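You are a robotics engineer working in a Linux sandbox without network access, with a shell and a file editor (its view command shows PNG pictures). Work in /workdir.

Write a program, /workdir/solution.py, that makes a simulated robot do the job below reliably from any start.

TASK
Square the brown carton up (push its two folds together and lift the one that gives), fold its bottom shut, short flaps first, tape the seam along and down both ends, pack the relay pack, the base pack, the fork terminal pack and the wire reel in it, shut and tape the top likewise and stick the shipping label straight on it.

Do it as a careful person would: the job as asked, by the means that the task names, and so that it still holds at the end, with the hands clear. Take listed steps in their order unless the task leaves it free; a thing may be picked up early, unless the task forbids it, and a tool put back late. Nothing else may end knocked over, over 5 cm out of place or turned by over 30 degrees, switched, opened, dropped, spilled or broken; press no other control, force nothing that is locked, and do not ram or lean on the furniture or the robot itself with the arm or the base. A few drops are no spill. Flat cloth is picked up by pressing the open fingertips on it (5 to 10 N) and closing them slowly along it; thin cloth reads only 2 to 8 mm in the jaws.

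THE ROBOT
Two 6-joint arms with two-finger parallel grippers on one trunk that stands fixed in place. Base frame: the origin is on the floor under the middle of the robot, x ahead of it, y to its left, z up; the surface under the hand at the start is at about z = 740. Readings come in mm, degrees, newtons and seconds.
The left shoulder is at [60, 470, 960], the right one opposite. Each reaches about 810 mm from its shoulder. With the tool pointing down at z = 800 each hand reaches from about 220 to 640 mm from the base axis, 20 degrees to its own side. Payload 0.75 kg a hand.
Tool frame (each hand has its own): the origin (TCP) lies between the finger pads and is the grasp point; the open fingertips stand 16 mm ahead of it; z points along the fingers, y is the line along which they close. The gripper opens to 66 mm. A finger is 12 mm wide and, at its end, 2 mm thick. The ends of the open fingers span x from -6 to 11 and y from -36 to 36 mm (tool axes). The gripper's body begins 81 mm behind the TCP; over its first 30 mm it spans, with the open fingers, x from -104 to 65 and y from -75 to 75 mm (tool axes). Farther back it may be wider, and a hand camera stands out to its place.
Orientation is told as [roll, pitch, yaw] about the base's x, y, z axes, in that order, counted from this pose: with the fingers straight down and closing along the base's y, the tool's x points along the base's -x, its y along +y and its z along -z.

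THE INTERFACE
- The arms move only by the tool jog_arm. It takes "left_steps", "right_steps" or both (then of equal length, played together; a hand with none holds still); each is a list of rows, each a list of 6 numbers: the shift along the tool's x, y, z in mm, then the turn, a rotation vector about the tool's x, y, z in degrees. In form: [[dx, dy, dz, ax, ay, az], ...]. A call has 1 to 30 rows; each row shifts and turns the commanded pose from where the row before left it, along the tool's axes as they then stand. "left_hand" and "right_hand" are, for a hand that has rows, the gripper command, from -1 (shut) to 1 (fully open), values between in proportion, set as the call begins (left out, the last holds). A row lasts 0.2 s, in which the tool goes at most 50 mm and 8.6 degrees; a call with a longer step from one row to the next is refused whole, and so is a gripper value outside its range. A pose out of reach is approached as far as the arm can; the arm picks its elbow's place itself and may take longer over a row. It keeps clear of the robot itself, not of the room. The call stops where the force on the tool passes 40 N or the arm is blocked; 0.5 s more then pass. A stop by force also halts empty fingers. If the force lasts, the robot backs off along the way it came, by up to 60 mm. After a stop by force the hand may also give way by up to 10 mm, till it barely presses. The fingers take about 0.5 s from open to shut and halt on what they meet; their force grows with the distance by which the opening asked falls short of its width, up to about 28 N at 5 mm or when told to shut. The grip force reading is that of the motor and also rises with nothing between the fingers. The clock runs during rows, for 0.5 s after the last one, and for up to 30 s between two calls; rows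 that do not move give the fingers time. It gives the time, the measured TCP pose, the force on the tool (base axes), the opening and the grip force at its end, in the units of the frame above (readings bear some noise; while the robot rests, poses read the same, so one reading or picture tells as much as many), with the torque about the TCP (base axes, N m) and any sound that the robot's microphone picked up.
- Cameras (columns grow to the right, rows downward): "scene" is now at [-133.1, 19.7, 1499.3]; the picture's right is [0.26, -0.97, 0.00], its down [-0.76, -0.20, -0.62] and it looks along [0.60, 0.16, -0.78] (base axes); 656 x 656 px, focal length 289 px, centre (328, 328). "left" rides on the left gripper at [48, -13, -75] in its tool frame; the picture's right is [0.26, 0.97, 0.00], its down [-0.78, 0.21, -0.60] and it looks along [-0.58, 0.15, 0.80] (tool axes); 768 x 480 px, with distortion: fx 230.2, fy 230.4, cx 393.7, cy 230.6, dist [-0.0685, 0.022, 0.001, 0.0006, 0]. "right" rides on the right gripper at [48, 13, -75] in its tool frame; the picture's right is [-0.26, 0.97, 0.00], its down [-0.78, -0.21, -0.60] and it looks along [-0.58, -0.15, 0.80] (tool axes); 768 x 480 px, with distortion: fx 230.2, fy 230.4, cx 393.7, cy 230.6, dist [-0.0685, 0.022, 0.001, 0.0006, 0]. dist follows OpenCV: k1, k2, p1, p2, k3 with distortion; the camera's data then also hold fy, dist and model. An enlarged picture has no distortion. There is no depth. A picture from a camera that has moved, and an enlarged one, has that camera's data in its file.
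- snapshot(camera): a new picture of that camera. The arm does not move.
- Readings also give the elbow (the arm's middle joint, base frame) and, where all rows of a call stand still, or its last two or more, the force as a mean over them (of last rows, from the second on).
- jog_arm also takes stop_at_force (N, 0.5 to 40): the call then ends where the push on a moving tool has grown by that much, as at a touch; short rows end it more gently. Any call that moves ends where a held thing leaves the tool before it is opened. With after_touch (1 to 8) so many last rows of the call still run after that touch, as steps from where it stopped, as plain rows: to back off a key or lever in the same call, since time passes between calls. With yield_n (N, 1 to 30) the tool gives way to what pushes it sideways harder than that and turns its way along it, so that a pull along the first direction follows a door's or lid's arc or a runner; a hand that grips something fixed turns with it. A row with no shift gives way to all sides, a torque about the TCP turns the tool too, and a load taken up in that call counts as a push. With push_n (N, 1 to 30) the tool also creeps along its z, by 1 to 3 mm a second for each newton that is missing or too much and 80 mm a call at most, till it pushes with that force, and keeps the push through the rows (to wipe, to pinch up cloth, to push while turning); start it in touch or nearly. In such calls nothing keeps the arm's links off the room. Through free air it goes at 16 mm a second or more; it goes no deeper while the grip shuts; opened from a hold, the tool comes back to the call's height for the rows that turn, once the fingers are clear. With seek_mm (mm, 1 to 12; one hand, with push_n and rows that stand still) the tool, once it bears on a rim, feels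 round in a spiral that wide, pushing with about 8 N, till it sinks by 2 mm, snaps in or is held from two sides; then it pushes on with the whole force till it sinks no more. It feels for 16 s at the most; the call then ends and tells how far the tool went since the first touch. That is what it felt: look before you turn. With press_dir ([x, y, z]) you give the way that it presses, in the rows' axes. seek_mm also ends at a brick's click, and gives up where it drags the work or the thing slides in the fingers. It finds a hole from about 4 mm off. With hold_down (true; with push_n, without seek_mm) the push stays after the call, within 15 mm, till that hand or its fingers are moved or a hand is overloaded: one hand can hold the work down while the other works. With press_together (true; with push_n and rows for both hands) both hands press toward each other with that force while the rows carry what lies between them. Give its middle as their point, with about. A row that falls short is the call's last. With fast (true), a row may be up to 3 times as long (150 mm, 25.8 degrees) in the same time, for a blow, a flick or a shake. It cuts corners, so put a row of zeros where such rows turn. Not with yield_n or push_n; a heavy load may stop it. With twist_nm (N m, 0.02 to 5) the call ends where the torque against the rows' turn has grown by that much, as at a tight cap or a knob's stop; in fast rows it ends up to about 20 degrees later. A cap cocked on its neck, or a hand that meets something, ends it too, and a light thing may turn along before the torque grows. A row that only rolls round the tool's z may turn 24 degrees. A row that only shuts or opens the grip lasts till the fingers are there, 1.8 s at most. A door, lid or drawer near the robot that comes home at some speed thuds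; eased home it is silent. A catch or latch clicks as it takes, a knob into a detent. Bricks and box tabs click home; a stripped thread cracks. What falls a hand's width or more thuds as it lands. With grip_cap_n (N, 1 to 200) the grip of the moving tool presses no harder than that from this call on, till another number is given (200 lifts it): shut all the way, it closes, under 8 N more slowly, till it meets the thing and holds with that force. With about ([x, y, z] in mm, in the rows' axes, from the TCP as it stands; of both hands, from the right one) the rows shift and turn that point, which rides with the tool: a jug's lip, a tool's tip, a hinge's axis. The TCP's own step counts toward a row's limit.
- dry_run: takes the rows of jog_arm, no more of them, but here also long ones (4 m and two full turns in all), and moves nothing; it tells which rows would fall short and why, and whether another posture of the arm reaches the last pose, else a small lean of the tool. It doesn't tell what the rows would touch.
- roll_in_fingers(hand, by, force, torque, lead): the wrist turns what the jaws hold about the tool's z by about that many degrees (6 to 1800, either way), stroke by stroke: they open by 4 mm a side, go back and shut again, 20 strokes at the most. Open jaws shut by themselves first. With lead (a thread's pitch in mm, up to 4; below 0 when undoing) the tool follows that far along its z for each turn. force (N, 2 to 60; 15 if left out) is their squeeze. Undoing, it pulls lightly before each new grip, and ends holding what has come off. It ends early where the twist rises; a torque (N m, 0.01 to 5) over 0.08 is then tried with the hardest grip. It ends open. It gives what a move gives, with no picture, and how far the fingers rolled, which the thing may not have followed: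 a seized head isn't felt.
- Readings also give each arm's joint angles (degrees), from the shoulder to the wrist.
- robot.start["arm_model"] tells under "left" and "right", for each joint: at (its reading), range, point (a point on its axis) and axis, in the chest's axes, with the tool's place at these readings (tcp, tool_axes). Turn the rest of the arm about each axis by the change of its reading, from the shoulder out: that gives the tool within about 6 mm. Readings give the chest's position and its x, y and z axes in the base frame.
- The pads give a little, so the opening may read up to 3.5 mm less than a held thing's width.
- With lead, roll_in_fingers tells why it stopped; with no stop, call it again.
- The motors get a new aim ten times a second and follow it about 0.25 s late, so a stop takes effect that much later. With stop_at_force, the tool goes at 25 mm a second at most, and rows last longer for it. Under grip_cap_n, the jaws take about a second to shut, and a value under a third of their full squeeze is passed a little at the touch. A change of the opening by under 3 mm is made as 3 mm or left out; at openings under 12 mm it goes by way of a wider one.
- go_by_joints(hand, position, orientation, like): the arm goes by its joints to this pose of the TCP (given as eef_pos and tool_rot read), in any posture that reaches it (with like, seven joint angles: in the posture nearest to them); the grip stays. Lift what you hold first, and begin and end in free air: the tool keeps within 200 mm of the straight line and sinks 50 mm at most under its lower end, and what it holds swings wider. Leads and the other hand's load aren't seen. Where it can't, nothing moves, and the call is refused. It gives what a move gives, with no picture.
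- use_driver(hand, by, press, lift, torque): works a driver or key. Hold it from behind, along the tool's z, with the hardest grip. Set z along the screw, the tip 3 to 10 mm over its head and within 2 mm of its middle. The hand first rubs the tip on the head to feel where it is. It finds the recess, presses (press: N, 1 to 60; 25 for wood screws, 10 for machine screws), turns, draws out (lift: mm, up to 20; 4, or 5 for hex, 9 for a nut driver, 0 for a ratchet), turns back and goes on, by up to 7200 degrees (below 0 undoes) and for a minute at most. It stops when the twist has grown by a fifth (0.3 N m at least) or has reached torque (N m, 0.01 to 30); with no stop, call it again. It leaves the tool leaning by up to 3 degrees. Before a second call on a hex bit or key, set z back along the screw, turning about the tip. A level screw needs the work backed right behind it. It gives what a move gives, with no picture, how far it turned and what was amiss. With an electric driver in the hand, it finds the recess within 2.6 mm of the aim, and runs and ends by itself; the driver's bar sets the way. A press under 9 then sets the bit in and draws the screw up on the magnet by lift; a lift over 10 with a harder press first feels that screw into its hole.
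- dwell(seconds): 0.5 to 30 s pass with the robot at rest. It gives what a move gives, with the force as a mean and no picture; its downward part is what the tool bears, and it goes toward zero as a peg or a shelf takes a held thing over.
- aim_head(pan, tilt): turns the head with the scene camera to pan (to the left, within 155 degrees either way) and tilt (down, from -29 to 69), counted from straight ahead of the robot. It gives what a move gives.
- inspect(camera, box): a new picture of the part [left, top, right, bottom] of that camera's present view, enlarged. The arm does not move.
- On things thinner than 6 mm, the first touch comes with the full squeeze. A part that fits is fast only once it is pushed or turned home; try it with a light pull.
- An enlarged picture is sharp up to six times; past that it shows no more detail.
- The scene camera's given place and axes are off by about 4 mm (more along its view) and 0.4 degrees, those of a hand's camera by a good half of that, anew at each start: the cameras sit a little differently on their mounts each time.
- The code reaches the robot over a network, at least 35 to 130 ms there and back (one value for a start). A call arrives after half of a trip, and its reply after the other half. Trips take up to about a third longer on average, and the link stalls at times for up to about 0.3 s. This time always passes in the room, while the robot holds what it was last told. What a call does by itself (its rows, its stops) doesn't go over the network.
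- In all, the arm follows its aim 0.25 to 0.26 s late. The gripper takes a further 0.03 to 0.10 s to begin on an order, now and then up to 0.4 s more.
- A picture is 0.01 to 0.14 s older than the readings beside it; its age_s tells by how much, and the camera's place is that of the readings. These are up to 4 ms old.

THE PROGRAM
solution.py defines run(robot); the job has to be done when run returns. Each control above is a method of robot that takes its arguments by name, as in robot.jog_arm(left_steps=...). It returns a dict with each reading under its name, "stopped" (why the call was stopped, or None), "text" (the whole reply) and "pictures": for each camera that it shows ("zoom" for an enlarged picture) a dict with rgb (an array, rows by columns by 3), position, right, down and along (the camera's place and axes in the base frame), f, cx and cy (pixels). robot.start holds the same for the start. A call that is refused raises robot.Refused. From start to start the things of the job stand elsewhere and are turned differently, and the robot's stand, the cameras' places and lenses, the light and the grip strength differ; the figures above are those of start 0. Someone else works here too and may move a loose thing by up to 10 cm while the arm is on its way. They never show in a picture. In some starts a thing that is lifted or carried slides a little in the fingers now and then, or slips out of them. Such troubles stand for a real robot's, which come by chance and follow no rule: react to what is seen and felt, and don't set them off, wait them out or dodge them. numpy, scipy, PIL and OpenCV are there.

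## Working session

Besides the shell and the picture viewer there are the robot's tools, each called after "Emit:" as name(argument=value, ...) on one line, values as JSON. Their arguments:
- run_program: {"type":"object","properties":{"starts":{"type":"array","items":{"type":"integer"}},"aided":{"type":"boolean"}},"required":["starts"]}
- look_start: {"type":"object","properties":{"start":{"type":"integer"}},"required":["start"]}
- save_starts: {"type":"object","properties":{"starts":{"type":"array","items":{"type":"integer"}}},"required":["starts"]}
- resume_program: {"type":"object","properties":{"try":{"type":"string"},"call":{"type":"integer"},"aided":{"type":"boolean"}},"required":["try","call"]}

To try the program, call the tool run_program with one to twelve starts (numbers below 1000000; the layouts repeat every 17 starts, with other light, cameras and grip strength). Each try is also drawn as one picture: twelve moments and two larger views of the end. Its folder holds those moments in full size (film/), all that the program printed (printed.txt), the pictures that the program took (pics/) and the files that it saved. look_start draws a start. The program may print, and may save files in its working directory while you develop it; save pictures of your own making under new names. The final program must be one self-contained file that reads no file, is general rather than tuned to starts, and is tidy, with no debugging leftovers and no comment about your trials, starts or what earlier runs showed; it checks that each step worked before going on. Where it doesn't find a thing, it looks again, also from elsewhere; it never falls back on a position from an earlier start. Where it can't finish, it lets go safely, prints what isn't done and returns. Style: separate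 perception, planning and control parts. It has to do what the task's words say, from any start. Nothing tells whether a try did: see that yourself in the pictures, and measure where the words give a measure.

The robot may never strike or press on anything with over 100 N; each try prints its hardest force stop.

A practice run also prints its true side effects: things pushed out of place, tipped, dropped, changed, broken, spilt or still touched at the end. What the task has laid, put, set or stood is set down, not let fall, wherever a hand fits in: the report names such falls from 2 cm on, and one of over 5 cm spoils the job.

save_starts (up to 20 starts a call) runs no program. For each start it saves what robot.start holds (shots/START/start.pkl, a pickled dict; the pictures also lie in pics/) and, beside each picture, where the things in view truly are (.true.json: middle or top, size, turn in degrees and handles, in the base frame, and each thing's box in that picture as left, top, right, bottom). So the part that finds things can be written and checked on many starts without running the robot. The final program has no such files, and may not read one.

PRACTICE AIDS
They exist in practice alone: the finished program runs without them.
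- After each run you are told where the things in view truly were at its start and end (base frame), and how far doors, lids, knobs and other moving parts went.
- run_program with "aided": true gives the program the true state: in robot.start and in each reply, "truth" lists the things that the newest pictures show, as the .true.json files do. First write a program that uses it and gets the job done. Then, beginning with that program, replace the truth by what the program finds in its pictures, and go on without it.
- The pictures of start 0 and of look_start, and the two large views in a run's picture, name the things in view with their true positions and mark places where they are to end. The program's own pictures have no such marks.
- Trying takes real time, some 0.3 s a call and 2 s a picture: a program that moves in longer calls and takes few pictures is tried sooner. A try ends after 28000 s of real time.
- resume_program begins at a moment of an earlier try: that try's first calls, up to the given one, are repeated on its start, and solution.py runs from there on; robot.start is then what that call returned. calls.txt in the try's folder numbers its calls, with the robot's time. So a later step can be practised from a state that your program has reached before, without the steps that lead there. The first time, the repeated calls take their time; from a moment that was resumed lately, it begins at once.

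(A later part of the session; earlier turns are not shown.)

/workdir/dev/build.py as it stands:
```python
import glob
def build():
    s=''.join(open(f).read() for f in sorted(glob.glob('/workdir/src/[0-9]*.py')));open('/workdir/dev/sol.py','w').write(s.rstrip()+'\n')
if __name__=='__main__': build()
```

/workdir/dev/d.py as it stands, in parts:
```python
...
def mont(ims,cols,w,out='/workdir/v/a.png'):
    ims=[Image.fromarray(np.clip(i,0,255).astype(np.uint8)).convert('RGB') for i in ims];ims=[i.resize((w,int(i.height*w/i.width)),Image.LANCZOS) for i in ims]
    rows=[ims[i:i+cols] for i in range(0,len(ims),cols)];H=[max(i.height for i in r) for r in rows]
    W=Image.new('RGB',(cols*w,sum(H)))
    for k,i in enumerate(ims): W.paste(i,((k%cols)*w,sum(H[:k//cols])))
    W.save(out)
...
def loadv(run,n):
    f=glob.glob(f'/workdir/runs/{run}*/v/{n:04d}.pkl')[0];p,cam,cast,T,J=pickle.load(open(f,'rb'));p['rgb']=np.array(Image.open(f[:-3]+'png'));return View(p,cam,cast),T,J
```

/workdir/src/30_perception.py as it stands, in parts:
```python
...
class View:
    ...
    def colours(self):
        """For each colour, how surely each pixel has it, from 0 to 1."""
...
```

```bash
cd /workdir; cat src/35_finding.py
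```

```text
# ----------------------------------------------------------------------------------------------
# Perception: the things of the job
# ----------------------------------------------------------------------------------------------

Thing = namedtuple("Thing", "pose size")
Sleeve = namedtuple("Sleeve", "pose rise")
Bench = namedtuple("Bench", "near far left")
WIDE_REACHES = (50, 30, 20, 12, 8, 5)


def require(fit, what, seen=0.45, agreement=0.8):
    if fit.seen < seen or fit.agreement < agreement:
        raise Setback(f"the {what} is not seen as expected")
    return fit.values


def blobs(mask, least_area):
    contours, _ = cv2.findContours(np.uint8(mask), cv2.RETR_EXTERNAL, cv2.CHAIN_APPROX_SIMPLE)
    return [hull for hull in map(cv2.convexHull, contours) if cv2.contourArea(hull) >= least_area]


def filled(evidence):
    """Counts what a coloured rim encloses, such as a printed label, as part of the thing."""
    mask = np.zeros(evidence.shape, np.uint8)
    for hull in blobs(evidence > 0.5, 20):
        cv2.fillConvexPoly(mask, hull, 1)
    return np.where(cv2.erode(mask, np.ones((3, 3))) > 0, np.float32(1), evidence)


def without(view, evidence, bodies):
    """The evidence with what belongs to other known bodies struck out."""
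    mask = cv2.dilate(silhouette(view.pixels(bodies), evidence.shape), np.ones((9, 9)))
    return np.minimum(evidence, 1 - mask)


def find_bench(view, known):
    """The table's near and left edges, and the foot of the leaflet, which stands below its brown drawings."""
    xs, ys = np.arange(180, 420, 2), np.arange(-500, 600, 2)
    grey = sample(view.colours["grey"], view.pixels(block(xs, ys, (TABLE,))).reshape(len(xs), -1, 2))
    near = np.argmin(np.cumsum(grey[:, ys < 200].mean(1) - 0.42)[xs < 320])
    strip = grey[near + 3:near + 22, ys >= 0].mean(0)
    drawings = without(view, view.evidence("card", "orange"), known) > 0.5
    feet = [view.points(hull[:, 0], TABLE + 22) for hull in blobs(drawings, 100)]
    feet = [foot[:, 0].min() for foot in feet if foot[:, 0].min() > xs[near] + 340 and abs(foot[:, 1].mean()) < 480]
    return Bench(xs[near], min(feet, default=xs[near] + 390), 2 * np.argmax(np.cumsum(strip - 0.6)))


def spot_item(view, item, known):
    """The rough place of an item in a view of the whole table."""
    evidence = without(view, filled(view.evidence(item.colour, hiding=())), known)
    shape = shape_of(drum(0, 0, item.size[1] / 2, (6, item.size[2])))
    score, spot = slide_to_match(view, np.maximum(evidence, -0.1), shape, (430, 50, 0), 420)
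    if score < 3:
        raise Setback(f"nothing {item.colour} is in view")
    return on_table(*spot)


def items_before(view, item, rough):
    """The pixels of other items that lie no farther from the camera than this one."""
    mask, middle = np.zeros(view.rgb.shape[:2], np.uint8), place(rough, item.size[2] / 2 * Z)
    for colour in (other.colour for other in ITEMS.values() if other != item):
        for hull in blobs(view.colours[colour] > 0.5, 20):
            other = view.points(hull[:, 0], middle[2]).mean(0)
            if length(other - view.camera[:3, 3]) < length(middle - view.camera[:3, 3]) + 15:
                cv2.fillConvexPoly(mask, hull, 1)
    return mask > 0


def fit_item(view, item, rough, carton=None):
    """An item's place in a close view, with its size as it lies. Other items or a carton's near end may hide some."""
    floor = rough[2, 3] - TABLE
    evidence = view.evidence(item.colour, hiding=() if item.is_round or carton else ("dark",))
    shown = ~items_before(view, item, rough)
    if carton:
        shown &= silhouette(view.pixels(carton.bodies()[6:8]), evidence.shape) == 0
    if item.is_round:
        ringed = evidence - cv2.blur(evidence, (45, 45)) + 2 * cv2.blur(view.colours["dark"], (45, 45)) * (evidence > 0)
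        spot = best_match(view, evidence + ringed, REEL_DISC + floor * Z, [(*rough[:2, 3], 0)], 30)
        x, y, _ = require(fit_on_table(view, evidence * shown, REEL_DISC + floor * Z, spot), "reel", 0.45, 0.6)
        return Thing(on_table(x, y, 0, floor), item.size)
    evidence, fits = filled(evidence) * shown, {}
    spots = [spot_of(rough) + (0, 0, turn) for turn in ([0] if carton else range(0, 180, 15))]
    for size in (item.size, *(tuple(np.take(item.size, order)) for order in ((0, 2, 1), (1, 2, 0)))):
        shape = box_shape(*size) + floor * Z
        fits[size] = fit_on_table(view, evidence, shape, best_match(view, evidence, shape, spots, 40))
    size = max(fits, key=lambda size: fits[size].agreement + (0.3 if carton else 0.1) * (size == item.size))
    return Thing(on_table(*require(fits[size], f"{item.colour} pack", 0.2, 0.7), floor), size)


def is_same_place(item, pose, other, slack):
    turn = 0 if item.is_round else wrap(yaw_of(pose) - yaw_of(other), 180)
    return length(pose[:3, 3] - other[:3, 3]) < slack and abs(turn) < slack + 2


def colour_share(view, colour, points):
    return float(sample(view.colours[colour], view.pixels(points)[None]).mean())


def shows_in_carton(view, item, carton):
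    mouth = place(carton.rim, block(range(-60, HALF_LENGTH, 2), range(4 - HALF_WIDTH, HALF_WIDTH - 4, 2), (0,)))
    return colour_share(view, item.colour, mouth) > 0.008


def spot_feeder(view):
    behind_base = silhouette(view.pixels(shape_of(block((330, 900), (-900, 700), (TABLE,)))), view.rgb.shape[:2])
    return on_table(*best_match(view, view.colours["slate"] * behind_base - 0.25, FEEDER, [(560, 80, 0)], 220))


def label_evidence(view):
    return cv2.morphologyEx(view.evidence("white", hiding=()), cv2.MORPH_CLOSE, np.ones((7, 7)))


def fit_fed_label(view, rough):
    """The label on its feeder; its x points from the overhanging end to the other."""
    spots = [(*rough[:2, 3], yaw) for yaw in range(-40, 41, 10)]
    feeder = best_match(view, view.colours["slate"] - 0.25, FEEDER, spots, 50)
    return on_table(*require(fit_on_table(view, label_evidence(view), FED_LABEL, feeder), "label", agreement=0.7))


def spot_gun(view):
    spots = [(480, -550, yaw) for yaw in range(-180, 180, 15)]
    return on_table(*best_match(view, view.evidence("red", "orange"), GUN + GUN_HEIGHT * Z, spots, 300), GUN_HEIGHT)


def fit_lying_gun(view, rough):
    evidence, shape = view.evidence("red", "orange"), GUN + GUN_HEIGHT * Z
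    spot = best_match(view, evidence, shape, [(*rough[:2, 3], yaw_of(rough) + a) for a in (-12, 0, 12)], 30)
    return on_table(*require(fit_on_table(view, evidence, shape, spot), "tape gun", 0.3, 0.6), GUN_HEIGHT)


def fit_held_gun(view, rough):
    layer = Layer(view.evidence("red", "orange"),
                  lambda values: view.pixels(place(rough @ shift(-50) @ from_step(values) @ shift(50), GUN_WITH_TAPE)))
    fit = fit_outlines([layer], np.zeros(6), (8, 3, 10, 6, 8, 2), (120, 80, *WIDE_REACHES))
    return rough @ shift(-50) @ from_step(require(fit, "tape gun in the hand", 0.35, 0.6)) @ shift(50)


def spot_sleeve(view, near_edge):
    """The rough place of the lying carton and the rise of its short walls."""
    evidence = np.minimum(view.evidence("card", hiding=()), card_evidence(view, near_edge))
    matches = [(*slide_to_match(view, evidence, sleeve_shape(rise), (400, -120, yaw), 300), rise)
               for rise in (FLAT_RISE, 30, 60, 90) for yaw in range(-60, 61, 12)]
    _, spot, rise = max(matches, key=lambda match: match[0])
    return Sleeve(on_table(*spot), rise)


def fit_sleeve(view, rough, near_edge):
    layer = Layer(card_evidence(view, near_edge),
                  lambda values: view.pixels(place(on_table(*values[:3]), sleeve_shape(values[3]))))
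    _, spot = slide_to_match(view, layer.evidence, sleeve_shape(rough.rise), spot_of(rough.pose), 40)
    fit = fit_outlines([layer], (*spot, rough.rise), (30, 30, 20, 1 + abs(rough.rise) / 3), WIDE_REACHES)
    *spot, rise = require(fit, "lying carton", 0.3, 0.7)
    return Sleeve(on_table(*spot), rise)


def has_given(view, sleeve):
    """Whether the lifted fold has opened the carton, rather than tilted it as a whole."""
    tilt = (sleeve.rise - FLAT_RISE) * HALF_WIDTH / (HALF_WIDTH + HALF_LENGTH)
    shapes = sleeve_shape(sleeve.rise), place(shift(y=HALF_LENGTH) @ rx(-tilt) @ shift(y=-HALF_LENGTH), FLAT_CARTON)
    evidence = view.evidence("card", hiding=MAY_HIDE_CARD)
    opened, tilted = (fit_on_table(view, evidence, shape, spot_of(sleeve.pose)) for shape in shapes)
    return opened.agreement > tilted.agreement


def spot_carton(view, carton, near_edge):
    evidence = np.minimum(view.evidence("card", hiding=()), card_evidence(view, near_edge))
    shape = carton._replace(pose=np.eye(4)).bodies()
    spots = [spot_of(carton.pose) + (0, 0, turn) for turn in range(-48, 49, 12)]
    return carton._replace(pose=on_table(*best_match(view, evidence, shape, spots, 200)))


def fit_carton(view, rough, near_edge):
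    """The standing carton's place, and the angles of those flaps that show in its outline."""
    def fitted(values):
        return Carton(on_table(*values[:3]), rough.is_upright, tuple(values[4:]))

    def fit_from(guess):
        _, spot = slide_to_match(view, layer.evidence, guess._replace(pose=np.eye(4)).bodies(), spot_of(guess.pose), 30)
        spread = (20, 20, 15, 3, *(2 if angle > 70 else 15 for angle in guess.flaps))
        return fit_outlines([layer], (*spot, 90, *guess.flaps), spread, WIDE_REACHES)

    layer = Layer(card_evidence(view, near_edge), lambda values: view.pixels(fitted(values).bodies(values[3])))
    fit = fit_from(rough)
    if fit.agreement < 0.8:
        others = [fit_from(rough.with_long_flaps(*angles))
                  for angles in ((-40, -40), (0, 0), (0, 54), (54, 0), (54, 54), (90, 90))]
        fit = max([fit, *others], key=lambda other: other.agreement + 0.06 * (other is fit))
    return fitted(require(fit, "carton", 0.35, 0.7))


def tape_gaps(view, carton):
    """The number of places on the seam and the near end that are no yellower than the card beside them."""
    def yellowness(x, ys, z):
        red, _, blue = np.median(sample(view.rgb, view.pixels(place(carton.rim, block((x,), ys, (z,))))[None])[0], 0)
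        return math.log((red + 3) / (blue + 3))

    places = [(x, CARD / 2) for x in range(-102, 103, 12)] + [(-HALF_LENGTH - CARD, z) for z in (-12, -24, -36)]
    return sum(yellowness(x, range(-14, 15), z) - yellowness(x, np.r_[-55:-36, 36:55], z) < 0.2 for x, z in places)


def fit_stuck_label(view, carton):
    """The label's pose on the carton's top."""
    top = place(carton.rim, box_shape(2 * HALF_LENGTH, 2 * HALF_WIDTH, CARD / 2))
    evidence = label_evidence(view) * silhouette(view.pixels(top), view.rgb.shape[:2])
    height = top[..., 2].max() - TABLE
    spot = best_match(view, evidence, LABEL + height * Z, [spot_of(carton.pose)], 60)
    return on_table(*require(fit_on_table(view, evidence, LABEL + height * Z, spot), "stuck label", 0.4, 0.7), height)
```

```bash
cd /workdir; ls runs/105_start111/v | grep png | tr '\n' ' ' | cut -c1-2000 | tr ' ' '\n' | awk -F. '$1>400 && $1<415' | tr '\n' ' '; ls runs/105_start130/v | grep png | awk -F. '$1>405 && $1<420' | tr '\n' ' '; cat dev/m.py; python3 dev/m.py 105_start111 3 500 v/0404 v/0405 v/0406 v/0409 v/0410 v/0414; cat dev/d.py
```

```text
0402.png 0403.png 0404.png 0405.png 0406.png 0409.png 0410.png 0411.png 0414.png 0407.png 0408.png 0409.png 0410.png 0411.png 0412.png 0415.png 0416.png 0419.png import sys,glob,os
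from PIL import Image,ImageDraw
# usage: m.py run cols width pattern...
run=sorted(glob.glob(f'/workdir/runs/{sys.argv[1]}*'))[-1] if sys.argv[1]!='-' else sorted(glob.glob('/workdir/runs/*'))[-1]
cols=int(sys.argv[2]);w=int(sys.argv[3])
fs=[f for p in sys.argv[4:] for f in sorted(glob.glob(f'{run}/{p}.png'))]
ims=[Image.open(f).convert('RGB') for f in fs];ims=[i.resize((w,int(i.height*w/i.width)),Image.LANCZOS) for i in ims]
rows=[ims[i:i+cols] for i in range(0,len(ims),cols)];H=[max(i.height for i in r) for r in rows]
W=Image.new('RGB',(cols*w,sum(H)));d=ImageDraw.Draw(W)
for k,(f,i) in enumerate(zip(fs,ims)):
    xy=((k%cols)*w,sum(H[:k//cols]));W.paste(i,xy);d.text((xy[0]+3,xy[1]+2),os.path.basename(f)[:-4],fill=(255,255,0),stroke_width=1,stroke_fill=(0,0,0))
W.save('/workdir/v/a.png');print(run,W.size)
/workdir/runs/105_start111 (1500, 1000)
import sys,pickle,glob;sys.path.insert(0,'/workdir/dev')
import build;build.build()
from sol import *
import sol
from PIL import Image,ImageDraw
np.set_printoptions(precision=2,suppress=True,linewidth=170)
def loadD(pat='06[02]*'): return {f.split('/')[-2]:pickle.load(open(f,'rb')) for f in sorted(glob.glob(f'/workdir/runs/{pat}/D.pkl'))}
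def mont(ims,cols,w,out='/workdir/v/a.png'):
    ims=[Image.fromarray(np.clip(i,0,255).astype(np.uint8)).convert('RGB') for i in ims];ims=[i.resize((w,int(i.height*w/i.width)),Image.LANCZOS) for i in ims]
    rows=[ims[i:i+cols] for i in range(0,len(ims),cols)];H=[max(i.height for i in r) for r in rows]
    W=Image.new('RGB',(cols*w,sum(H)))
    for k,i in enumerate(ims): W.paste(i,((k%cols)*w,sum(H[:k//cols])))
    W.save(out)
import os,json
if os.path.exists('/workdir/v/a.png'): os.remove('/workdir/v/a.png')
def shot_truth(s):
    T={}
    for f in glob.glob(f'/workdir/shots/{s}/pics/*.true.json'):
        tr=json.load(open(f));T.update({t['name']:t for t in (tr if isinstance(tr,list) else tr['things'])})
    return T
def true_flat(T):
    t=T['brown carton inside'];return on_table(*t['top'][:2],t['yaw']+90)@shift(44.5)
def overlay(view,polys,col=(0,255,0),im=None):
    im=np.ascontiguousarray(view.rgb).copy() if im is None else im
    o=trace(polys,im.shape[:2],4)
    for p in outline_points(o,polys): cv2.circle(im,(int(p[0]*16),int(p[1]*16)),10,col,-1,cv2.LINE_AA,4)
    return im
def ev_im(e): return np.repeat(((e+1)*127)[...,None],3,2)
def fixcast(D,name=None):
    c=D['wide'].table_colour()
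    for k,v in D.items():
        if isinstance(v,View): v.cast=c
    for h in SIDE:
        c=np.median([v.table_colour() for q,v in D[h]],0)
        for q,v in D[h]: v.cast=c
def loadv(run,n):
    f=glob.glob(f'/workdir/runs/{run}*/v/{n:04d}.pkl')[0];p,cam,cast,T,J=pickle.load(open(f,'rb'));p['rgb']=np.array(Image.open(f[:-3]+'png'));return View(p,cam,cast),T,J
```

View /workdir/v/a.png

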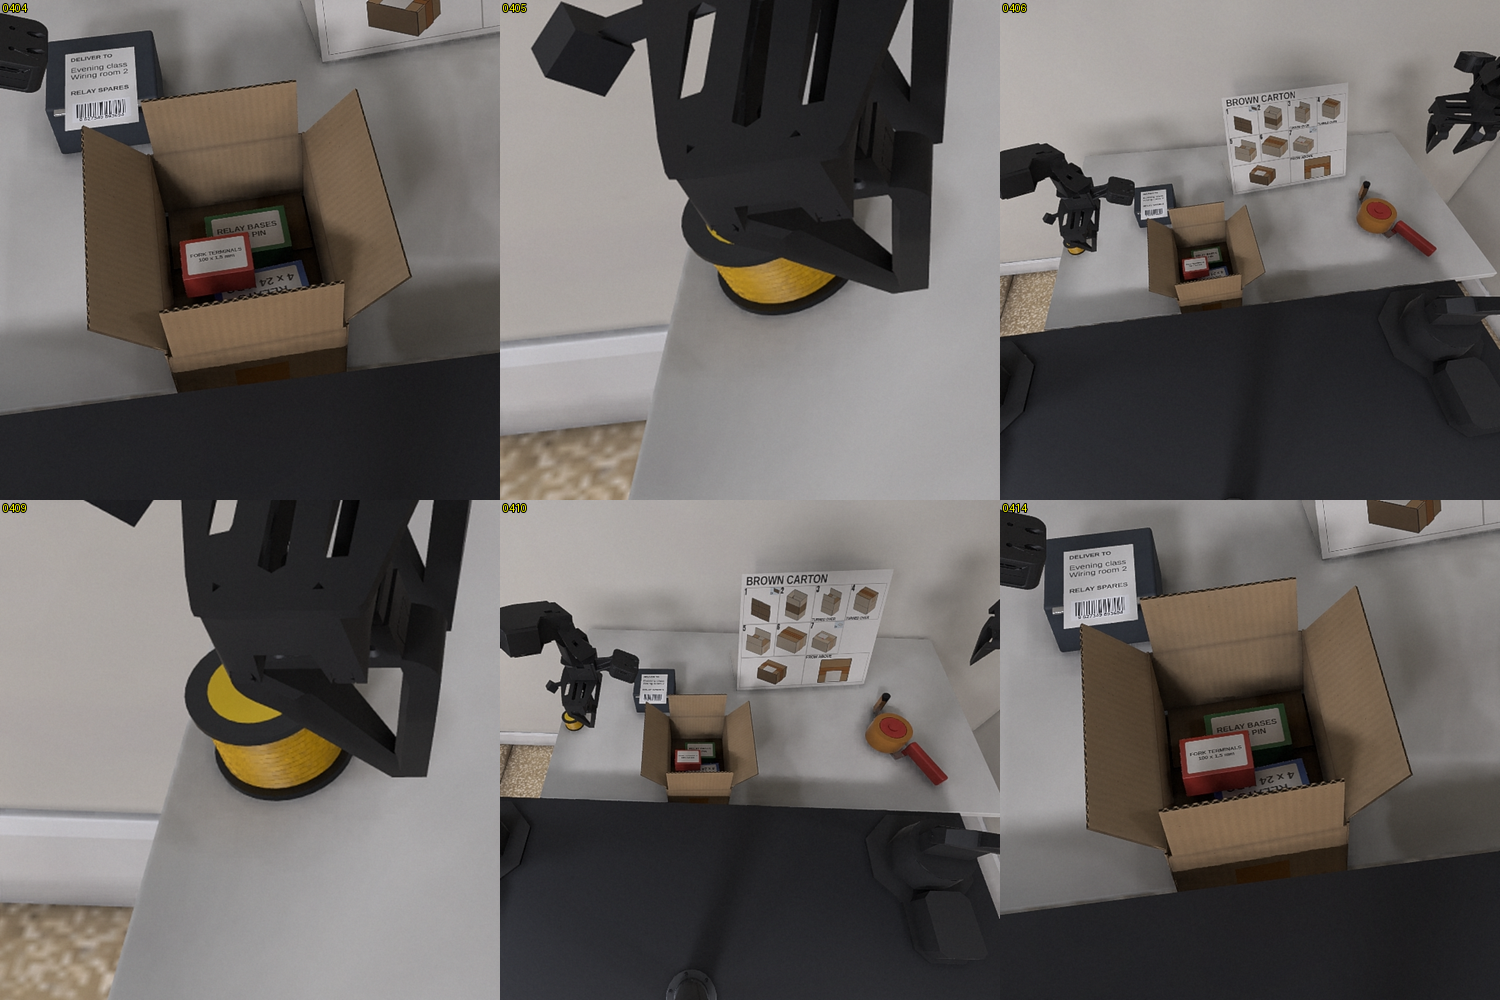

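```bash
cd /workdir; sed -n 1,110p src/30_perception.py; cat > dev/t_mouth.py <<'E'
from d import *
ims=[]
for run,n in (('105_start111',414),('105_start130',419)):
    v,T,J=loadv(run,n);ims+=[v.rgb,np.repeat(v.colours['yellow'][...,None]*255,3,2)]
mont(ims,4,400)
E
cd dev; python3 t_mouth.py
```

```text
# ----------------------------------------------------------------------------------------------
# Perception: pictures, colours and outlines
# ----------------------------------------------------------------------------------------------

Layer = namedtuple("Layer", "evidence polygons")
Outline = namedtuple("Outline", "body first second share normals")
Fit = namedtuple("Fit", "values seen agreement")
HIDDEN = 0.15


def ramp(values, zero, one):
    return np.clip((values - zero) / (one - zero), 0, 1)


def camera_pose(picture):
    left, _, right = np.linalg.svd(np.column_stack([picture["right"], picture["down"], picture["along"]]))
    return make_pose(picture["position"], left @ right)


def sample(image, pixels, outside=0):
    return cv2.remap(image, np.float32(pixels), None, cv2.INTER_LINEAR, borderValue=outside)


class View:
    """A picture with its camera's pose. `cast` is the colour in which that camera shows the grey table."""

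    def __init__(self, picture, camera, cast=None):
        self.camera = camera
        self.focal = picture["f"]
        self.centre = np.array([picture["cx"], picture["cy"]]) - 0.5
        self.rgb = np.asarray(picture["rgb"])
        self.cast = cast

    def table_colour(self):
        grid = block(range(300, 600, 10), range(-600, 260, 10), (TABLE,))
        colours = sample(self.rgb, self.pixels(grid)[None])[0]
        paleness = colours.min(1)
        return np.median(colours[paleness >= np.percentile(paleness[paleness > 0], 70)], axis=0)

    def pixels(self, points, camera=None):
        local = place(inverse(self.camera if camera is None else camera), points)
        return local[..., :2] / np.maximum(local[..., 2:], 5) * self.focal + self.centre

    def rays(self, pixels):
        slants = (np.asarray(pixels, float) - self.centre) / self.focal
        return np.concatenate([slants, np.ones_like(slants[..., :1])], -1) @ self.camera[:3, :3].T

    def points(self, pixels, height):
        """Where the rays through pixels meet a level plane."""
        rays = self.rays(pixels)
        return self.camera[:3, 3] + rays * (height - self.camera[2, 3]) / rays[..., 2:]

    def colours(self):
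        """For each colour, how surely each pixel has it, from 0 to 1."""
        cast = self.table_colour() if self.cast is None else self.cast
        red, green, blue = np.moveaxis(np.float32((cv2.GaussianBlur(self.rgb, (0, 0), 0.8) + 3.0) / cast), -1, 0)
        light = np.maximum.reduce([red, green, blue])
        warm, cold = np.log(red / green), np.log(blue / green)
        vivid = np.log(light / np.minimum.reduce([red, green, blue]))
        sheen = 0.11 * ramp(light, 0.7, 1)
        return {
            "card": (ramp(warm - cold + sheen, 0.2, 0.36) * ramp(warm, 0.02, 0.08) * ramp(warm, 0.6, 0.5)
                     * ramp(cold, -0.05, -0.11) * ramp(cold, -1.0, -0.8) * ramp(light, 1.5, 1.3)),
            "red": ramp(warm + 0.6 * cold, 0.22, 0.42) * ramp(warm, 0.2, 0.4),
            "orange": ramp(warm - cold, 0.6, 0.8) * ramp(warm, 0.25, 0.32),
            "yellow": ramp(cold, -0.5, -0.9) * ramp(warm, 0.42, 0.34) * ramp(warm, -0.1, 0),
            "green": ramp(warm, -0.12, -0.3) * ramp(cold, 0, -0.12),
            "blue": ramp(cold - warm, 0.3, 0.55) * ramp(cold, 0.1, 0.2),
            "white": ramp(light, 0.55, 0.85) * ramp(vivid, 0.34, 0.2),
            "dark": ramp(light, 0.5, 0.36) * ramp(vivid, 0.7, 0.5),
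            "slate": ramp(light, 0.68, 0.55) * ramp(cold - warm, -0.02, 0.05) * ramp(vivid, 0.5, 0.35),
            "grey": ramp(light, 0.4, 0.5) * ramp(light, 1.45, 1.3) * ramp(vivid, 0.18, 0.12),
        }

    def evidence(self, *wanted, hiding=("dark",)):
        """1 where a pixel has a wanted colour, about 0 where it has one that may hide them, else -1."""
        shown = np.maximum.reduce([self.colours[name] for name in wanted])
        hidden = np.maximum.reduce([shown * 0] + [self.colours[name] for name in hiding])
        return shown + (1 - shown) * ((1 + HIDDEN) * hidden - 1)


def card_evidence(view, near_edge):
    """The floor before the table is as brown as card, so it tells nothing."""
    evidence = view.evidence("card", "orange", hiding=MAY_HIDE_CARD)
    rays = view.rays(np.indices(evidence.shape[::-1]).T)
    is_floor = rays @ np.cross(Y, (near_edge, 0, TABLE) - view.camera[:3, 3]) > 0
    return np.where(is_floor, np.float32(HIDDEN), evidence)


def silhouette(polygons, size):
    mask = np.zeros(size, np.float32)
    for corners in np.clip(polygons, -20000, 20000):
        cv2.fillConvexPoly(mask, cv2.convexHull(np.int32(corners * 16)), 1, shift=4)
    return mask


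def outline_points(outline, polygons):
    first, second = polygons[outline.body, outline.first], polygons[outline.body, outline.second]
    return first + (second - first) * outline.share[:, None]


def trace(polygons, size, spacing=6):
    """Points along the joint outline of projected convex bodies, as places on their edges."""
    rows = []
    for body, corners in enumerate(polygons):
        hull = cv2.convexHull(np.float32(corners), returnPoints=False).ravel()
        for first, second in zip(hull, np.roll(hull, -1)):
            edge = corners[second] - corners[first]
            count = min(150, int(length(edge) / spacing + 0.6))
```

View /workdir/v/a.png

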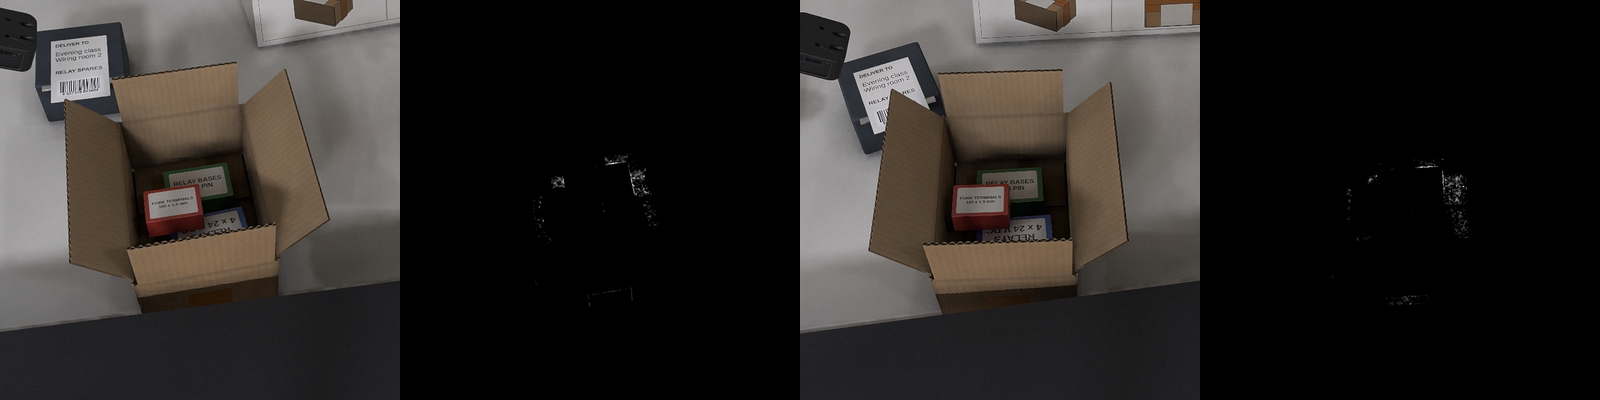

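```bash
cd /workdir; cat src/50_control.py; cat src/47_packing.py
```

```text
# ----------------------------------------------------------------------------------------------
# Control
# ----------------------------------------------------------------------------------------------

FRICTION_LAG = np.array([0.2, 0.22, 0.17, 0.12, 0.11, 0.28])
LAG_PER_TORQUE = 0.067
SAG_PER_TORQUE = np.array([0, 0.161, 0.148, 0.39, 0.43, 0])
JOINT_YIELD = np.degrees(1 / np.array([60, 250, 220, 25, 37, 12]))
PARKED = np.array([-8.0, -25, 105, 0, 85, 0])
HEAD_PAN, HEAD_TILT = -8, 54
FAST, BRISK, SLOW, CREEP = 35, 18, 8, 4


class Arm:
    """What is known of one arm: where it is meant to be, what it was told, and how its readings err."""

    def __init__(self, hand, reading):
        self.hand = hand
        self.offset = np.zeros(6)
        self.trim = np.zeros(6)
        self.contact = np.zeros(3)
        self.load = (0, np.zeros(3))
        self.taken_at = None
        self.update(reading)
        self.adopt_reading()

    def update(self, reading):
        turn = Rotation.from_euler("xyz", reading[f"{self.hand}_tool_rot"], degrees=True).as_matrix()
        self.tcp = make_pose(reading[f"{self.hand}_eef_pos"], turn) @ ry(180)
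        self.read_joints = np.delete(reading[f"{self.hand}_joint angles"], 2)
        self.opening = reading[f"{self.hand}_opening"]

    def adopt_reading(self):
        self.goal, self.force, self.sent, self.fallen_short = self.joints, np.zeros(3), self.tcp, 0

    def unload(self):
        self.contact, self.load, self.taken_at = np.zeros(3), (0, np.zeros(3)), None

    @property
    def is_holding(self):
        return self.taken_at is not None

    @property
    def joints(self):
        return self.read_joints + self.offset

    @property
    def pose(self):
        return hand_pose(self.hand, self.joints)

    @property
    def aim(self):
        return hand_pose(self.hand, self.goal)

    def free_aim(self):
        """The aim, moved along the force to where the hand was held up."""
        way = self.force / max(length(self.force), 1e-9)
        return shift(*way * (way @ (place(self.pose, self.contact) - place(self.aim, self.contact)))) @ self.aim

    def shortfall(self):
        return length(place(self.pose, self.contact) - place(self.free_aim(), self.contact))

    def command(self, joints, force, direction):
        """The TCP pose to ask for, so that the soft joints get to their angles and press with a force."""
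        give = JOINT_YIELD * (lever_arms(self.hand, joints, self.contact) @ force
                              + lever_arms(self.hand, joints, self.load[1]) @ Z * self.load[0])
        weight = weight_torques(self.hand, joints)
        lag = (FRICTION_LAG + LAG_PER_TORQUE * np.abs(weight)) * direction
        asked = joints - self.offset + self.trim + give + lag - SAG_PER_TORQUE * weight
        return hand_pose(self.hand, asked) @ inverse(TIPS_FROM_TCP)

    def commands(self, track, start):
        """The TCP poses for a track of joint angles and forces, ending at rest."""
        poses, direction = [], np.zeros(6)
        for joints, force in track:
            direction = np.clip(direction + (joints - start) / 0.12, -1, 1)
            poses.append(self.command(joints, force, direction))
            start = joints
        return poses + [poses[-1], self.command(*track[-1], 0)]


class Robot:
    """Moves the hands to true poses and takes pictures with true camera poses."""

    def __init__(self, link):
        self.link = link
        self.arms = {hand: Arm(hand, link.start) for hand in SIDE}
        self.lenses = {}
        self.mounts = {}

    def call(self, tool, **arguments):
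        reply = getattr(self.link, tool)(**arguments)
        if "left_eef_pos" in reply:
            for arm in self.arms.values():
                arm.update(reply)
        return reply

    def wait(self, seconds):
        self.call("dwell", seconds=seconds)

    def start_cameras(self):
        self.call("aim_head", pan=HEAD_PAN, tilt=HEAD_TILT)
        for name in ("scene", "left", "right"):
            picture = self.call("snapshot", camera=name)["pictures"][name]
            carrier = self.arms[name].tcp @ TIPS_FROM_TCP if name in SIDE else np.eye(4)
            self.mounts[name] = inverse(carrier) @ camera_pose(picture)
            self.lenses[name] = View(picture, camera_pose(picture))
        self.lenses["scene"].cast = self.lenses["scene"].table_colour()

    def adopt_calibration(self, mounts, offsets, sightings):
        self.mounts = mounts
        for hand, arm in self.arms.items():
            arm.offset, arm.goal = arm.offset + offsets[hand], arm.goal + offsets[hand]
            self.lenses[hand].cast = np.median([view.table_colour() for name, _, view in sightings if name == hand], 0)

    def aim_head(self, pan, tilt):
        lens = self.lenses["scene"]
        correction = inverse(lens.camera) @ self.mounts["scene"]
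        self.call("aim_head", pan=pan, tilt=tilt)
        lens.camera = camera_pose(self.call("snapshot", camera="scene")["pictures"]["scene"])
        self.mounts["scene"] = lens.camera @ correction

    @contextlib.contextmanager
    def head_turned(self):
        self.aim_head(HEAD_PAN + 10, HEAD_TILT + 10)
        try:
            yield
        finally:
            self.aim_head(HEAD_PAN, HEAD_TILT)

    def look(self, name, points):
        """An enlarged view, by one camera, of the region that some points span."""
        camera = (self.arms[name].pose if name in SIDE else np.eye(4)) @ self.mounts[name]
        lens = self.lenses[name]
        pixels = lens.pixels(np.reshape(points, (-1, 3)), camera)
        size = np.array(lens.rgb.shape[1::-1])
        low = np.clip(pixels.min(0), 0, size - 60)
        high = np.clip(pixels.max(0), low + 60, size)
        reply = self.call("inspect", camera=name, box=[int(edge) for edge in (*low, *high)])
        return View(reply["pictures"]["zoom"], camera, lens.cast)

    def follow(self, tracks, grip=None, starts=None, **options):
        """Plays tracks of equal length and returns what was heard on the way."""
        poses = {hand: self.arms[hand].commands(track, starts[hand] if starts else self.arms[hand].goal)
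                 for hand, track in tracks.items()}
        for hand, width in (grip or {}).items():
            options[f"{hand}_hand"] = width / 33 - 1
            if width:
                self.arms[hand].unload()
        heard = ""
        while any(poses.values()):
            poses = split_long_rows({hand: [self.arms[hand].sent, *path] for hand, path in poses.items()})
            rows = {f"{hand}_steps": [step_between(*pair).tolist() for pair in itertools.pairwise(path[:31])]
                    for hand, path in poses.items()}
            reply = self.call("jog_arm", **rows, **options)
            short = re.search(r"out of reach.*?row (\d+)", reply["text"])
            played = int(short[1]) if short else 30
            for hand, path in poses.items():
                self.arms[hand].sent = path[:played + 1][-1]
            played = min(played, self.check_reply(reply, tracks))
            poses = {hand: path[played + 1:] for hand, path in poses.items()}
            heard += "".join(line for line in reply["text"].splitlines() if line.startswith("heard"))
        for hand, track in tracks.items():
            self.arms[hand].goal, self.arms[hand].force = track[-1]
        return heard

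    def check_reply(self, reply, moved):
        """How many rows were played. Card that slides out of open fingers stops a call too, but does no harm."""
        stop = reply["stopped"] or ""
        slid_out = re.search(r"row (\d+).*held thing left", stop)
        if slid_out and not any(self.arms[hand].is_holding for hand in moved):
            for arm in self.arms.values():
                arm.sent = arm.tcp
            return int(slid_out[1]) - 1
        for hand, *shortfall in re.findall(r"(left|right) hand out of.*?short by ([\d.]+) mm and ([\d.]+)", reply["text"]):
            self.arms[hand].fallen_short += max(map(float, shortfall))
        if stop or any(self.arms[hand].fallen_short > 8 for hand in moved):
            for hand in SIDE if stop else moved:
                self.arms[hand].adopt_reading()
                if slid_out:
                    self.arms[hand].unload()
            if not stop:
                raise OutOfReach("a hand did not get along its way")
            raise Setback("something slipped from the fingers" if slid_out else "a hand was stopped on its way")
        return 30

    def move(self, paths, speed=BRISK, grip=None):
        """Moves hands together in straight lines through their waypoints, by `speed` mm a row."""
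        starts = {hand: (self.arms[hand].goal, self.arms[hand].force) for hand in paths}
        return self.follow(straight_tracks(starts, paths, speed), grip)

    def sweep(self, hand, joints):
        """Takes a loaded hand gently to another posture, with its point of contact on a straight line."""
        arm = self.arms[hand]
        try:
            self.follow(sweeping_track(hand, arm.goal, joints, arm.contact))
        except OutOfReach:
            for between, _ in sweeping_track(hand, arm.goal, joints, arm.contact)[hand][3:-3:4]:
                with contextlib.suppress(OutOfReach):
                    self.swing(hand, [between], splits=0)
            self.swing(hand, [joints])
        if np.abs(arm.joints - arm.goal).max() > 40:
            arm.adopt_reading()
            raise Setback(f"the {hand} wrist did not turn as planned")

    def leave(self, paths, speed=BRISK, grip=None):
        """Moves hands off what they pressed on, dropping the trim that the load called for."""
        for hand in paths:
            self.arms[hand].trim = np.zeros(6)
        self.move(paths, speed, grip)

    def swing(self, hand, route, splits=2):
        """Moves a hand through sets of joint angles, in smaller steps where a step is refused."""
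        arm = self.arms[hand]
        for joints in route:
            arm.trim, arm.force = np.zeros(6), np.zeros(3)
            tcp = arm.command(joints, arm.force, 0)
            turn = Rotation.from_matrix((tcp @ ry(180))[:3, :3]).as_euler("xyz", degrees=True)
            try:
                reply = self.call("go_by_joints", hand=hand, position=tcp[:3, 3].tolist(), orientation=turn.tolist(),
                                  like=np.insert(joints - arm.offset, 2, 0).tolist())
            except self.link.Refused as refusal:
                if not splits:
                    raise OutOfReach(f"the {hand} arm cannot take up its posture") from refusal
                self.swing(hand, [(arm.goal + joints) / 2, joints], splits - 1)
            else:
                arm.goal, arm.sent, arm.fallen_short = joints, tcp, 0
                self.check_reply(reply, [hand])

    def settle(self, *hands, tolerance=1.5):
        """Trims away what hands have fallen short by, but not along the way in which they press."""
        for _ in range(4):
            arms = [arm for arm in map(self.arms.get, hands) if arm.shortfall() > tolerance]
            if not arms:
                return
            for arm in arms:
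                wanted = nearest_posture(arm.hand, arm.free_aim(), arm.goal)
                arm.trim = np.clip(arm.trim + 0.7 * (wanted - arm.joints), -4, 4)
            self.follow({arm.hand: [(arm.goal, arm.force)] for arm in arms},
                        starts={arm.hand: arm.joints for arm in arms})

    def feel_down(self, hand, height):
        """Lowers the fingertips by small steps onto something, and tells how far above its height they read."""
        arm = self.arms[hand]
        for above in range(4, -21, -4):
            self.move({hand: [shift(z=height + above - arm.aim[2, 3]) @ arm.aim]}, SLOW)
            if arm.pose[2, 3] - arm.aim[2, 3] > 3.5:
                return arm.pose[2, 3] - height
        raise Setback(f"the {hand} hand feels nothing under it")

    def grip(self, widths, squeeze=200):
        tracks = {hand: [(self.arms[hand].goal, self.arms[hand].force)] * (2 if squeeze > 30 else 7)
                  for hand in widths}
        self.follow(tracks, widths, grip_cap_n=squeeze)

    def take(self, hand, what, width, squeeze=200, tolerance=8):
        self.grip({hand: 0}, squeeze)
        if abs(self.arms[hand].opening - width) > tolerance:
            raise Setback(f"the {what} is not between the fingers")
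        self.arms[hand].taken_at = self.arms[hand].goal

    def approach(self, paths, above):
        """Swings hands to over the start of their paths, in postures that suit the whole of them."""
        for hand, path in paths.items():
            joints = best_posture(hand, [raised(pose_of(path[0]), above), *path])
            self.swing(hand, route_between(hand, self.arms[hand].goal, joints, above))

    def lift(self, hands, above, speed=BRISK):
        self.move({hand: [raised(self.arms[hand].aim, above)] for hand in hands}, speed)

    def park(self, *hands):
        """Swings raised hands out of the scene camera's way."""
        for hand in hands or SIDE:
            if length(self.arms[hand].goal - PARKED) > 12:
                self.swing(hand, route_by_parking(self.arms[hand].goal, PARKED))

    def put_back(self, hand):
        """Takes what a hand holds over the carton's height and sets it down where it was taken from."""
        arm = self.arms[hand]
        taken = hand_pose(hand, arm.taken_at)
        if not is_near(arm.aim, shift(z=arm.aim[2, 3] - taken[2, 3]) @ taken, 10, 10):
            with contextlib.suppress(OutOfReach):
                self.leave({hand: [shift(z=max(1, TABLE + OVER_FLAPS - place(arm.aim, arm.contact)[2])) @ arm.aim]})
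            self.sweep(hand, nearest_posture(hand, shift(z=OVER_FLAPS - 15) @ taken, arm.taken_at))
            self.move({hand: [shift(z=110) @ taken]})
        self.move({hand: [shift(z=2) @ taken]}, SLOW)
        arm.unload()
        self.move({hand: [shift(z=-2) @ taken]}, SLOW)
        self.grip({hand: min(66, arm.opening + 34)})
        self.move({hand: [taken @ shift(z=-45)]})

    def let_go(self, above):
        """Puts back what is held, draws the hands off and parks them, as far as each of these can be done."""
        for hand, arm in self.arms.items():
            for _ in range(2):
                with contextlib.suppress(Setback):
                    if arm.is_holding:
                        self.put_back(hand)
        for hand, arm in self.arms.items():
            for back, up in ((25, 10), (0, 30), (50, 0)):
                with contextlib.suppress(Setback):
                    if lowest_point(arm.aim) < above and not arm.is_holding:
                        self.grip({hand: min(66, arm.opening + 20)})
                        clear = shift(z=up) @ arm.aim @ shift(z=-back)
                        self.leave({hand: [clear, raised(clear, above)]})
                    self.park(hand)
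                    break


# ----------------------------------------------------------------------------------------------
# Planning: packing and labelling
# ----------------------------------------------------------------------------------------------

# Two layers in the middle leave room at the ends for the short flaps to be creased.
Berth = namedtuple("Berth", "position lean slack")
PACKING = {"relay pack": Berth((-26, -5, 5), -8, 11), "base pack": Berth((36, -5, 5), -8, 25),
           "fork terminal pack": Berth((0, 27, 42), 0, 13), "wire reel": Berth((0, -37, 42), -12, 6.5)}
OVER_FLAPS = 205

LABEL_PINCH = pointing((2, 8, 0), (cos(25), 0, -sin(25)), -Y) @ ry(52) @ TIPS_FROM_TCP
LABEL_PLACE = shift(0, 29, CARD / 2)


def in_berth(carton, x, y, z):
    """An item across the carton, tilted so that the hand above it clears the short flaps."""
    return carton.pose @ shift(x, y, z) @ ry((np.clip(x, -24, 24) - x) / 2) @ rz(-90)


def lowering_path(name, thing, carton):
    """An item comes down a little outside its berth, clear of its neighbour, and then closes up to it."""
    (x, y, z), lean, _ = PACKING[name]
    way = [(x / 2, y, OVER_FLAPS), (1.25 * x, 1.17 * y, z + 55), (1.25 * x, 1.17 * y, z + 8), (x, y, z + 4), (x, y, z)]
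    path = [in_berth(carton, *position) @ item_hold(thing, 0, lean) for position in way]
    return [*path[:-1], Press(path[-1], -2 * Z)]


def flap_room(carton):
    return Thing(carton.pose @ shift(z=125), (2 * HALF_LENGTH, 2 * HALF_WIDTH + 104, 50))


def plan_packing(name, thing, carton, obstacles):
    """The left hand's grasp on an item, and its way from there into the item's berth."""
    lean, lowering = PACKING[name].lean, lowering_path(name, thing, carton)
    if carton.holds(thing.pose):
        grasp = in_berth(carton, *carton.local(thing.pose)) @ item_hold(thing, 0, lean)
        return grasp, [shift(z=50) @ grasp, *lowering[1:]]
    plans = []
    for cost, *angles in item_grasps("left", thing, obstacles, lean + np.array([0, -7, 7, -14]), (0, -10, 10)):
        grasp = thing.pose @ item_hold(thing, *angles)
        path = [grasp, shift(z=OVER_FLAPS - 15) @ grasp, *lowering]
        if path_margin("left", best_posture("left", path), path) > 8:
            room = clearance(poses_along(path[:2]), hand_cloud(66), [flap_room(carton)])
            plans.append((cost + abs(angles[1] - lean) / 3 + max(0, 12 - room), grasp, path[1:]))
    if not plans:
        raise Setback(f"the {name} cannot be taken where it lies")
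    return min(plans, key=lambda plan: plan[0])[1:]


def peeling_path(label):
    """The left hand takes the label by its overhanging end and draws it up and off."""
    way = ((30, 30, 70), (22, 30, 6), (0, 0, 2), (10, 0, 32), (50, 0, 115), (70, 0, 150))
    return [label @ shift(2 - LABEL_LENGTH / 2 - back, aside, FEEDER_HEIGHT + up) @ LABEL_PINCH for back, aside, up in way]


def laying_path(carton):
    """The label's hanging end touches down first; the hand then keeps it taut, and at last slips out from under it."""
    taut = LABEL_LENGTH - 2
    way = [(92, 120), (92, 85), *((math.sqrt(taut ** 2 - up ** 2), up) for up in (64, 48, 32, 18)), (152, 22), (175, 90)]
    return [carton.rim @ LABEL_PLACE @ shift(LABEL_LENGTH / 2 - back, 0, up) @ LABEL_PINCH for back, up in way]


def dabbing_path(label):
    """The open fingertips press the label down along its length."""
    touches = [label @ from_side("left", (x, 0, 2), 55) for x in (20, 0, -20)]
    return [waypoint for touch in touches
            for waypoint in (shift(z=14) @ touch, touch, Press(touch, -8 * Z), touch, shift(z=14) @ touch)]
```

```bash
cd /workdir/dev; cat > t_mouth.py <<'E'
from d import *
import re
def stats(v,m):
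    red, green, blue = np.moveaxis(np.float32((cv2.GaussianBlur(v.rgb, (0, 0), 0.8) + 3.0) / v.cast), -1, 0)
    light=np.maximum.reduce([red,green,blue]);return [np.percentile(a[m],[5,50,95]) for a in (light,np.log(red/green),np.log(blue/green))],m.sum()
for run in sorted(glob.glob('/workdir/runs/105_*')):
    L=open(run+'/log.txt').read();r=os.path.basename(run)
    for st in (14,15):
        m=re.search(rf'checkpoint (\d+) {st}\n',L)
        if not m: continue
        n=int(m[1])+1
        v,T,J=loadv(r,n);mk=v.colours['yellow']>.5
        if mk.sum(): print(r,st,*stats(v,mk))
E
python3 t_mouth.py
```

```text
105_start105 14 [array([0.11, 0.16, 0.19]), array([0.17, 0.32, 0.36]), array([-0.87, -0.75, -0.7 ])] 200
105_start105 15 [array([0.16, 0.6 , 0.73]), array([0.18, 0.23, 0.36]), array([-1.62, -1.31, -0.75])] 2778
105_start110 14 [array([0.1 , 0.61, 0.81]), array([0.23, 0.29, 0.34]), array([-2.02, -1.31, -0.72])] 572
105_start110 15 [array([0.27, 0.66, 0.79]), array([0.17, 0.22, 0.33]), array([-1.98, -1.33, -0.76])] 2661
105_start111 14 [array([0.09, 0.15, 0.18]), array([0.04, 0.29, 0.35]), array([-0.86, -0.79, -0.74])] 77
105_start111 15 [array([0.13, 0.16, 0.18]), array([0.16, 0.3 , 0.35]), array([-0.89, -0.8 , -0.74])] 64
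105_start122 14 [array([0.09, 0.16, 0.19]), array([0.09, 0.3 , 0.36]), array([-0.94, -0.75, -0.7 ])] 154
105_start122 15 [array([0.19, 0.69, 0.84]), array([0.18, 0.22, 0.34]), array([-2.12, -1.38, -0.78])] 2959
105_start130 14 [array([0.1 , 0.12, 0.16]), array([0.1 , 0.3 , 0.36]), array([-0.87, -0.77, -0.75])] 63
105_start130 15 [array([0.09, 0.13, 0.16]), array([0.12, 0.32, 0.36]), array([-0.87, -0.77, -0.75])] 74
105_start131 14 [array([0.09, 0.12, 0.15]), array([0.06, 0.27, 0.32]), array([-0.91, -0.77, -0.74])] 42
105_start131 15 [array([0.24, 0.65, 0.78]), array([0.18, 0.22, 0.33]), array([-2.15, -1.34, -0.78])] 2708
105_start136 14 [array([0.13, 0.15, 0.17]), array([0.04, 0.25, 0.35]), array([-0.88, -0.75, -0.71])] 100
105_start136 15 [array([0.31, 0.63, 0.91]), array([0.24, 0.29, 0.35]), array([-2.31, -1.63, -0.78])] 2601
105_start140 14 [array([0.08, 0.11, 0.14]), array([0.02, 0.23, 0.35]), array([-0.9 , -0.78, -0.73])] 65
105_start140 15 [array([0.27, 0.69, 0.81]), array([0.17, 0.21, 0.32]), array([-2.45, -1.32, -0.79])] 2871
105_start145 14 [array([0.11, 0.14, 0.18]), array([0.1 , 0.28, 0.36]), array([-0.84, -0.73, -0.71])] 114
105_start145 15 [array([0.11, 0.14, 0.17]), array([0.12, 0.3 , 0.36]), array([-0.89, -0.74, -0.71])] 133
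```

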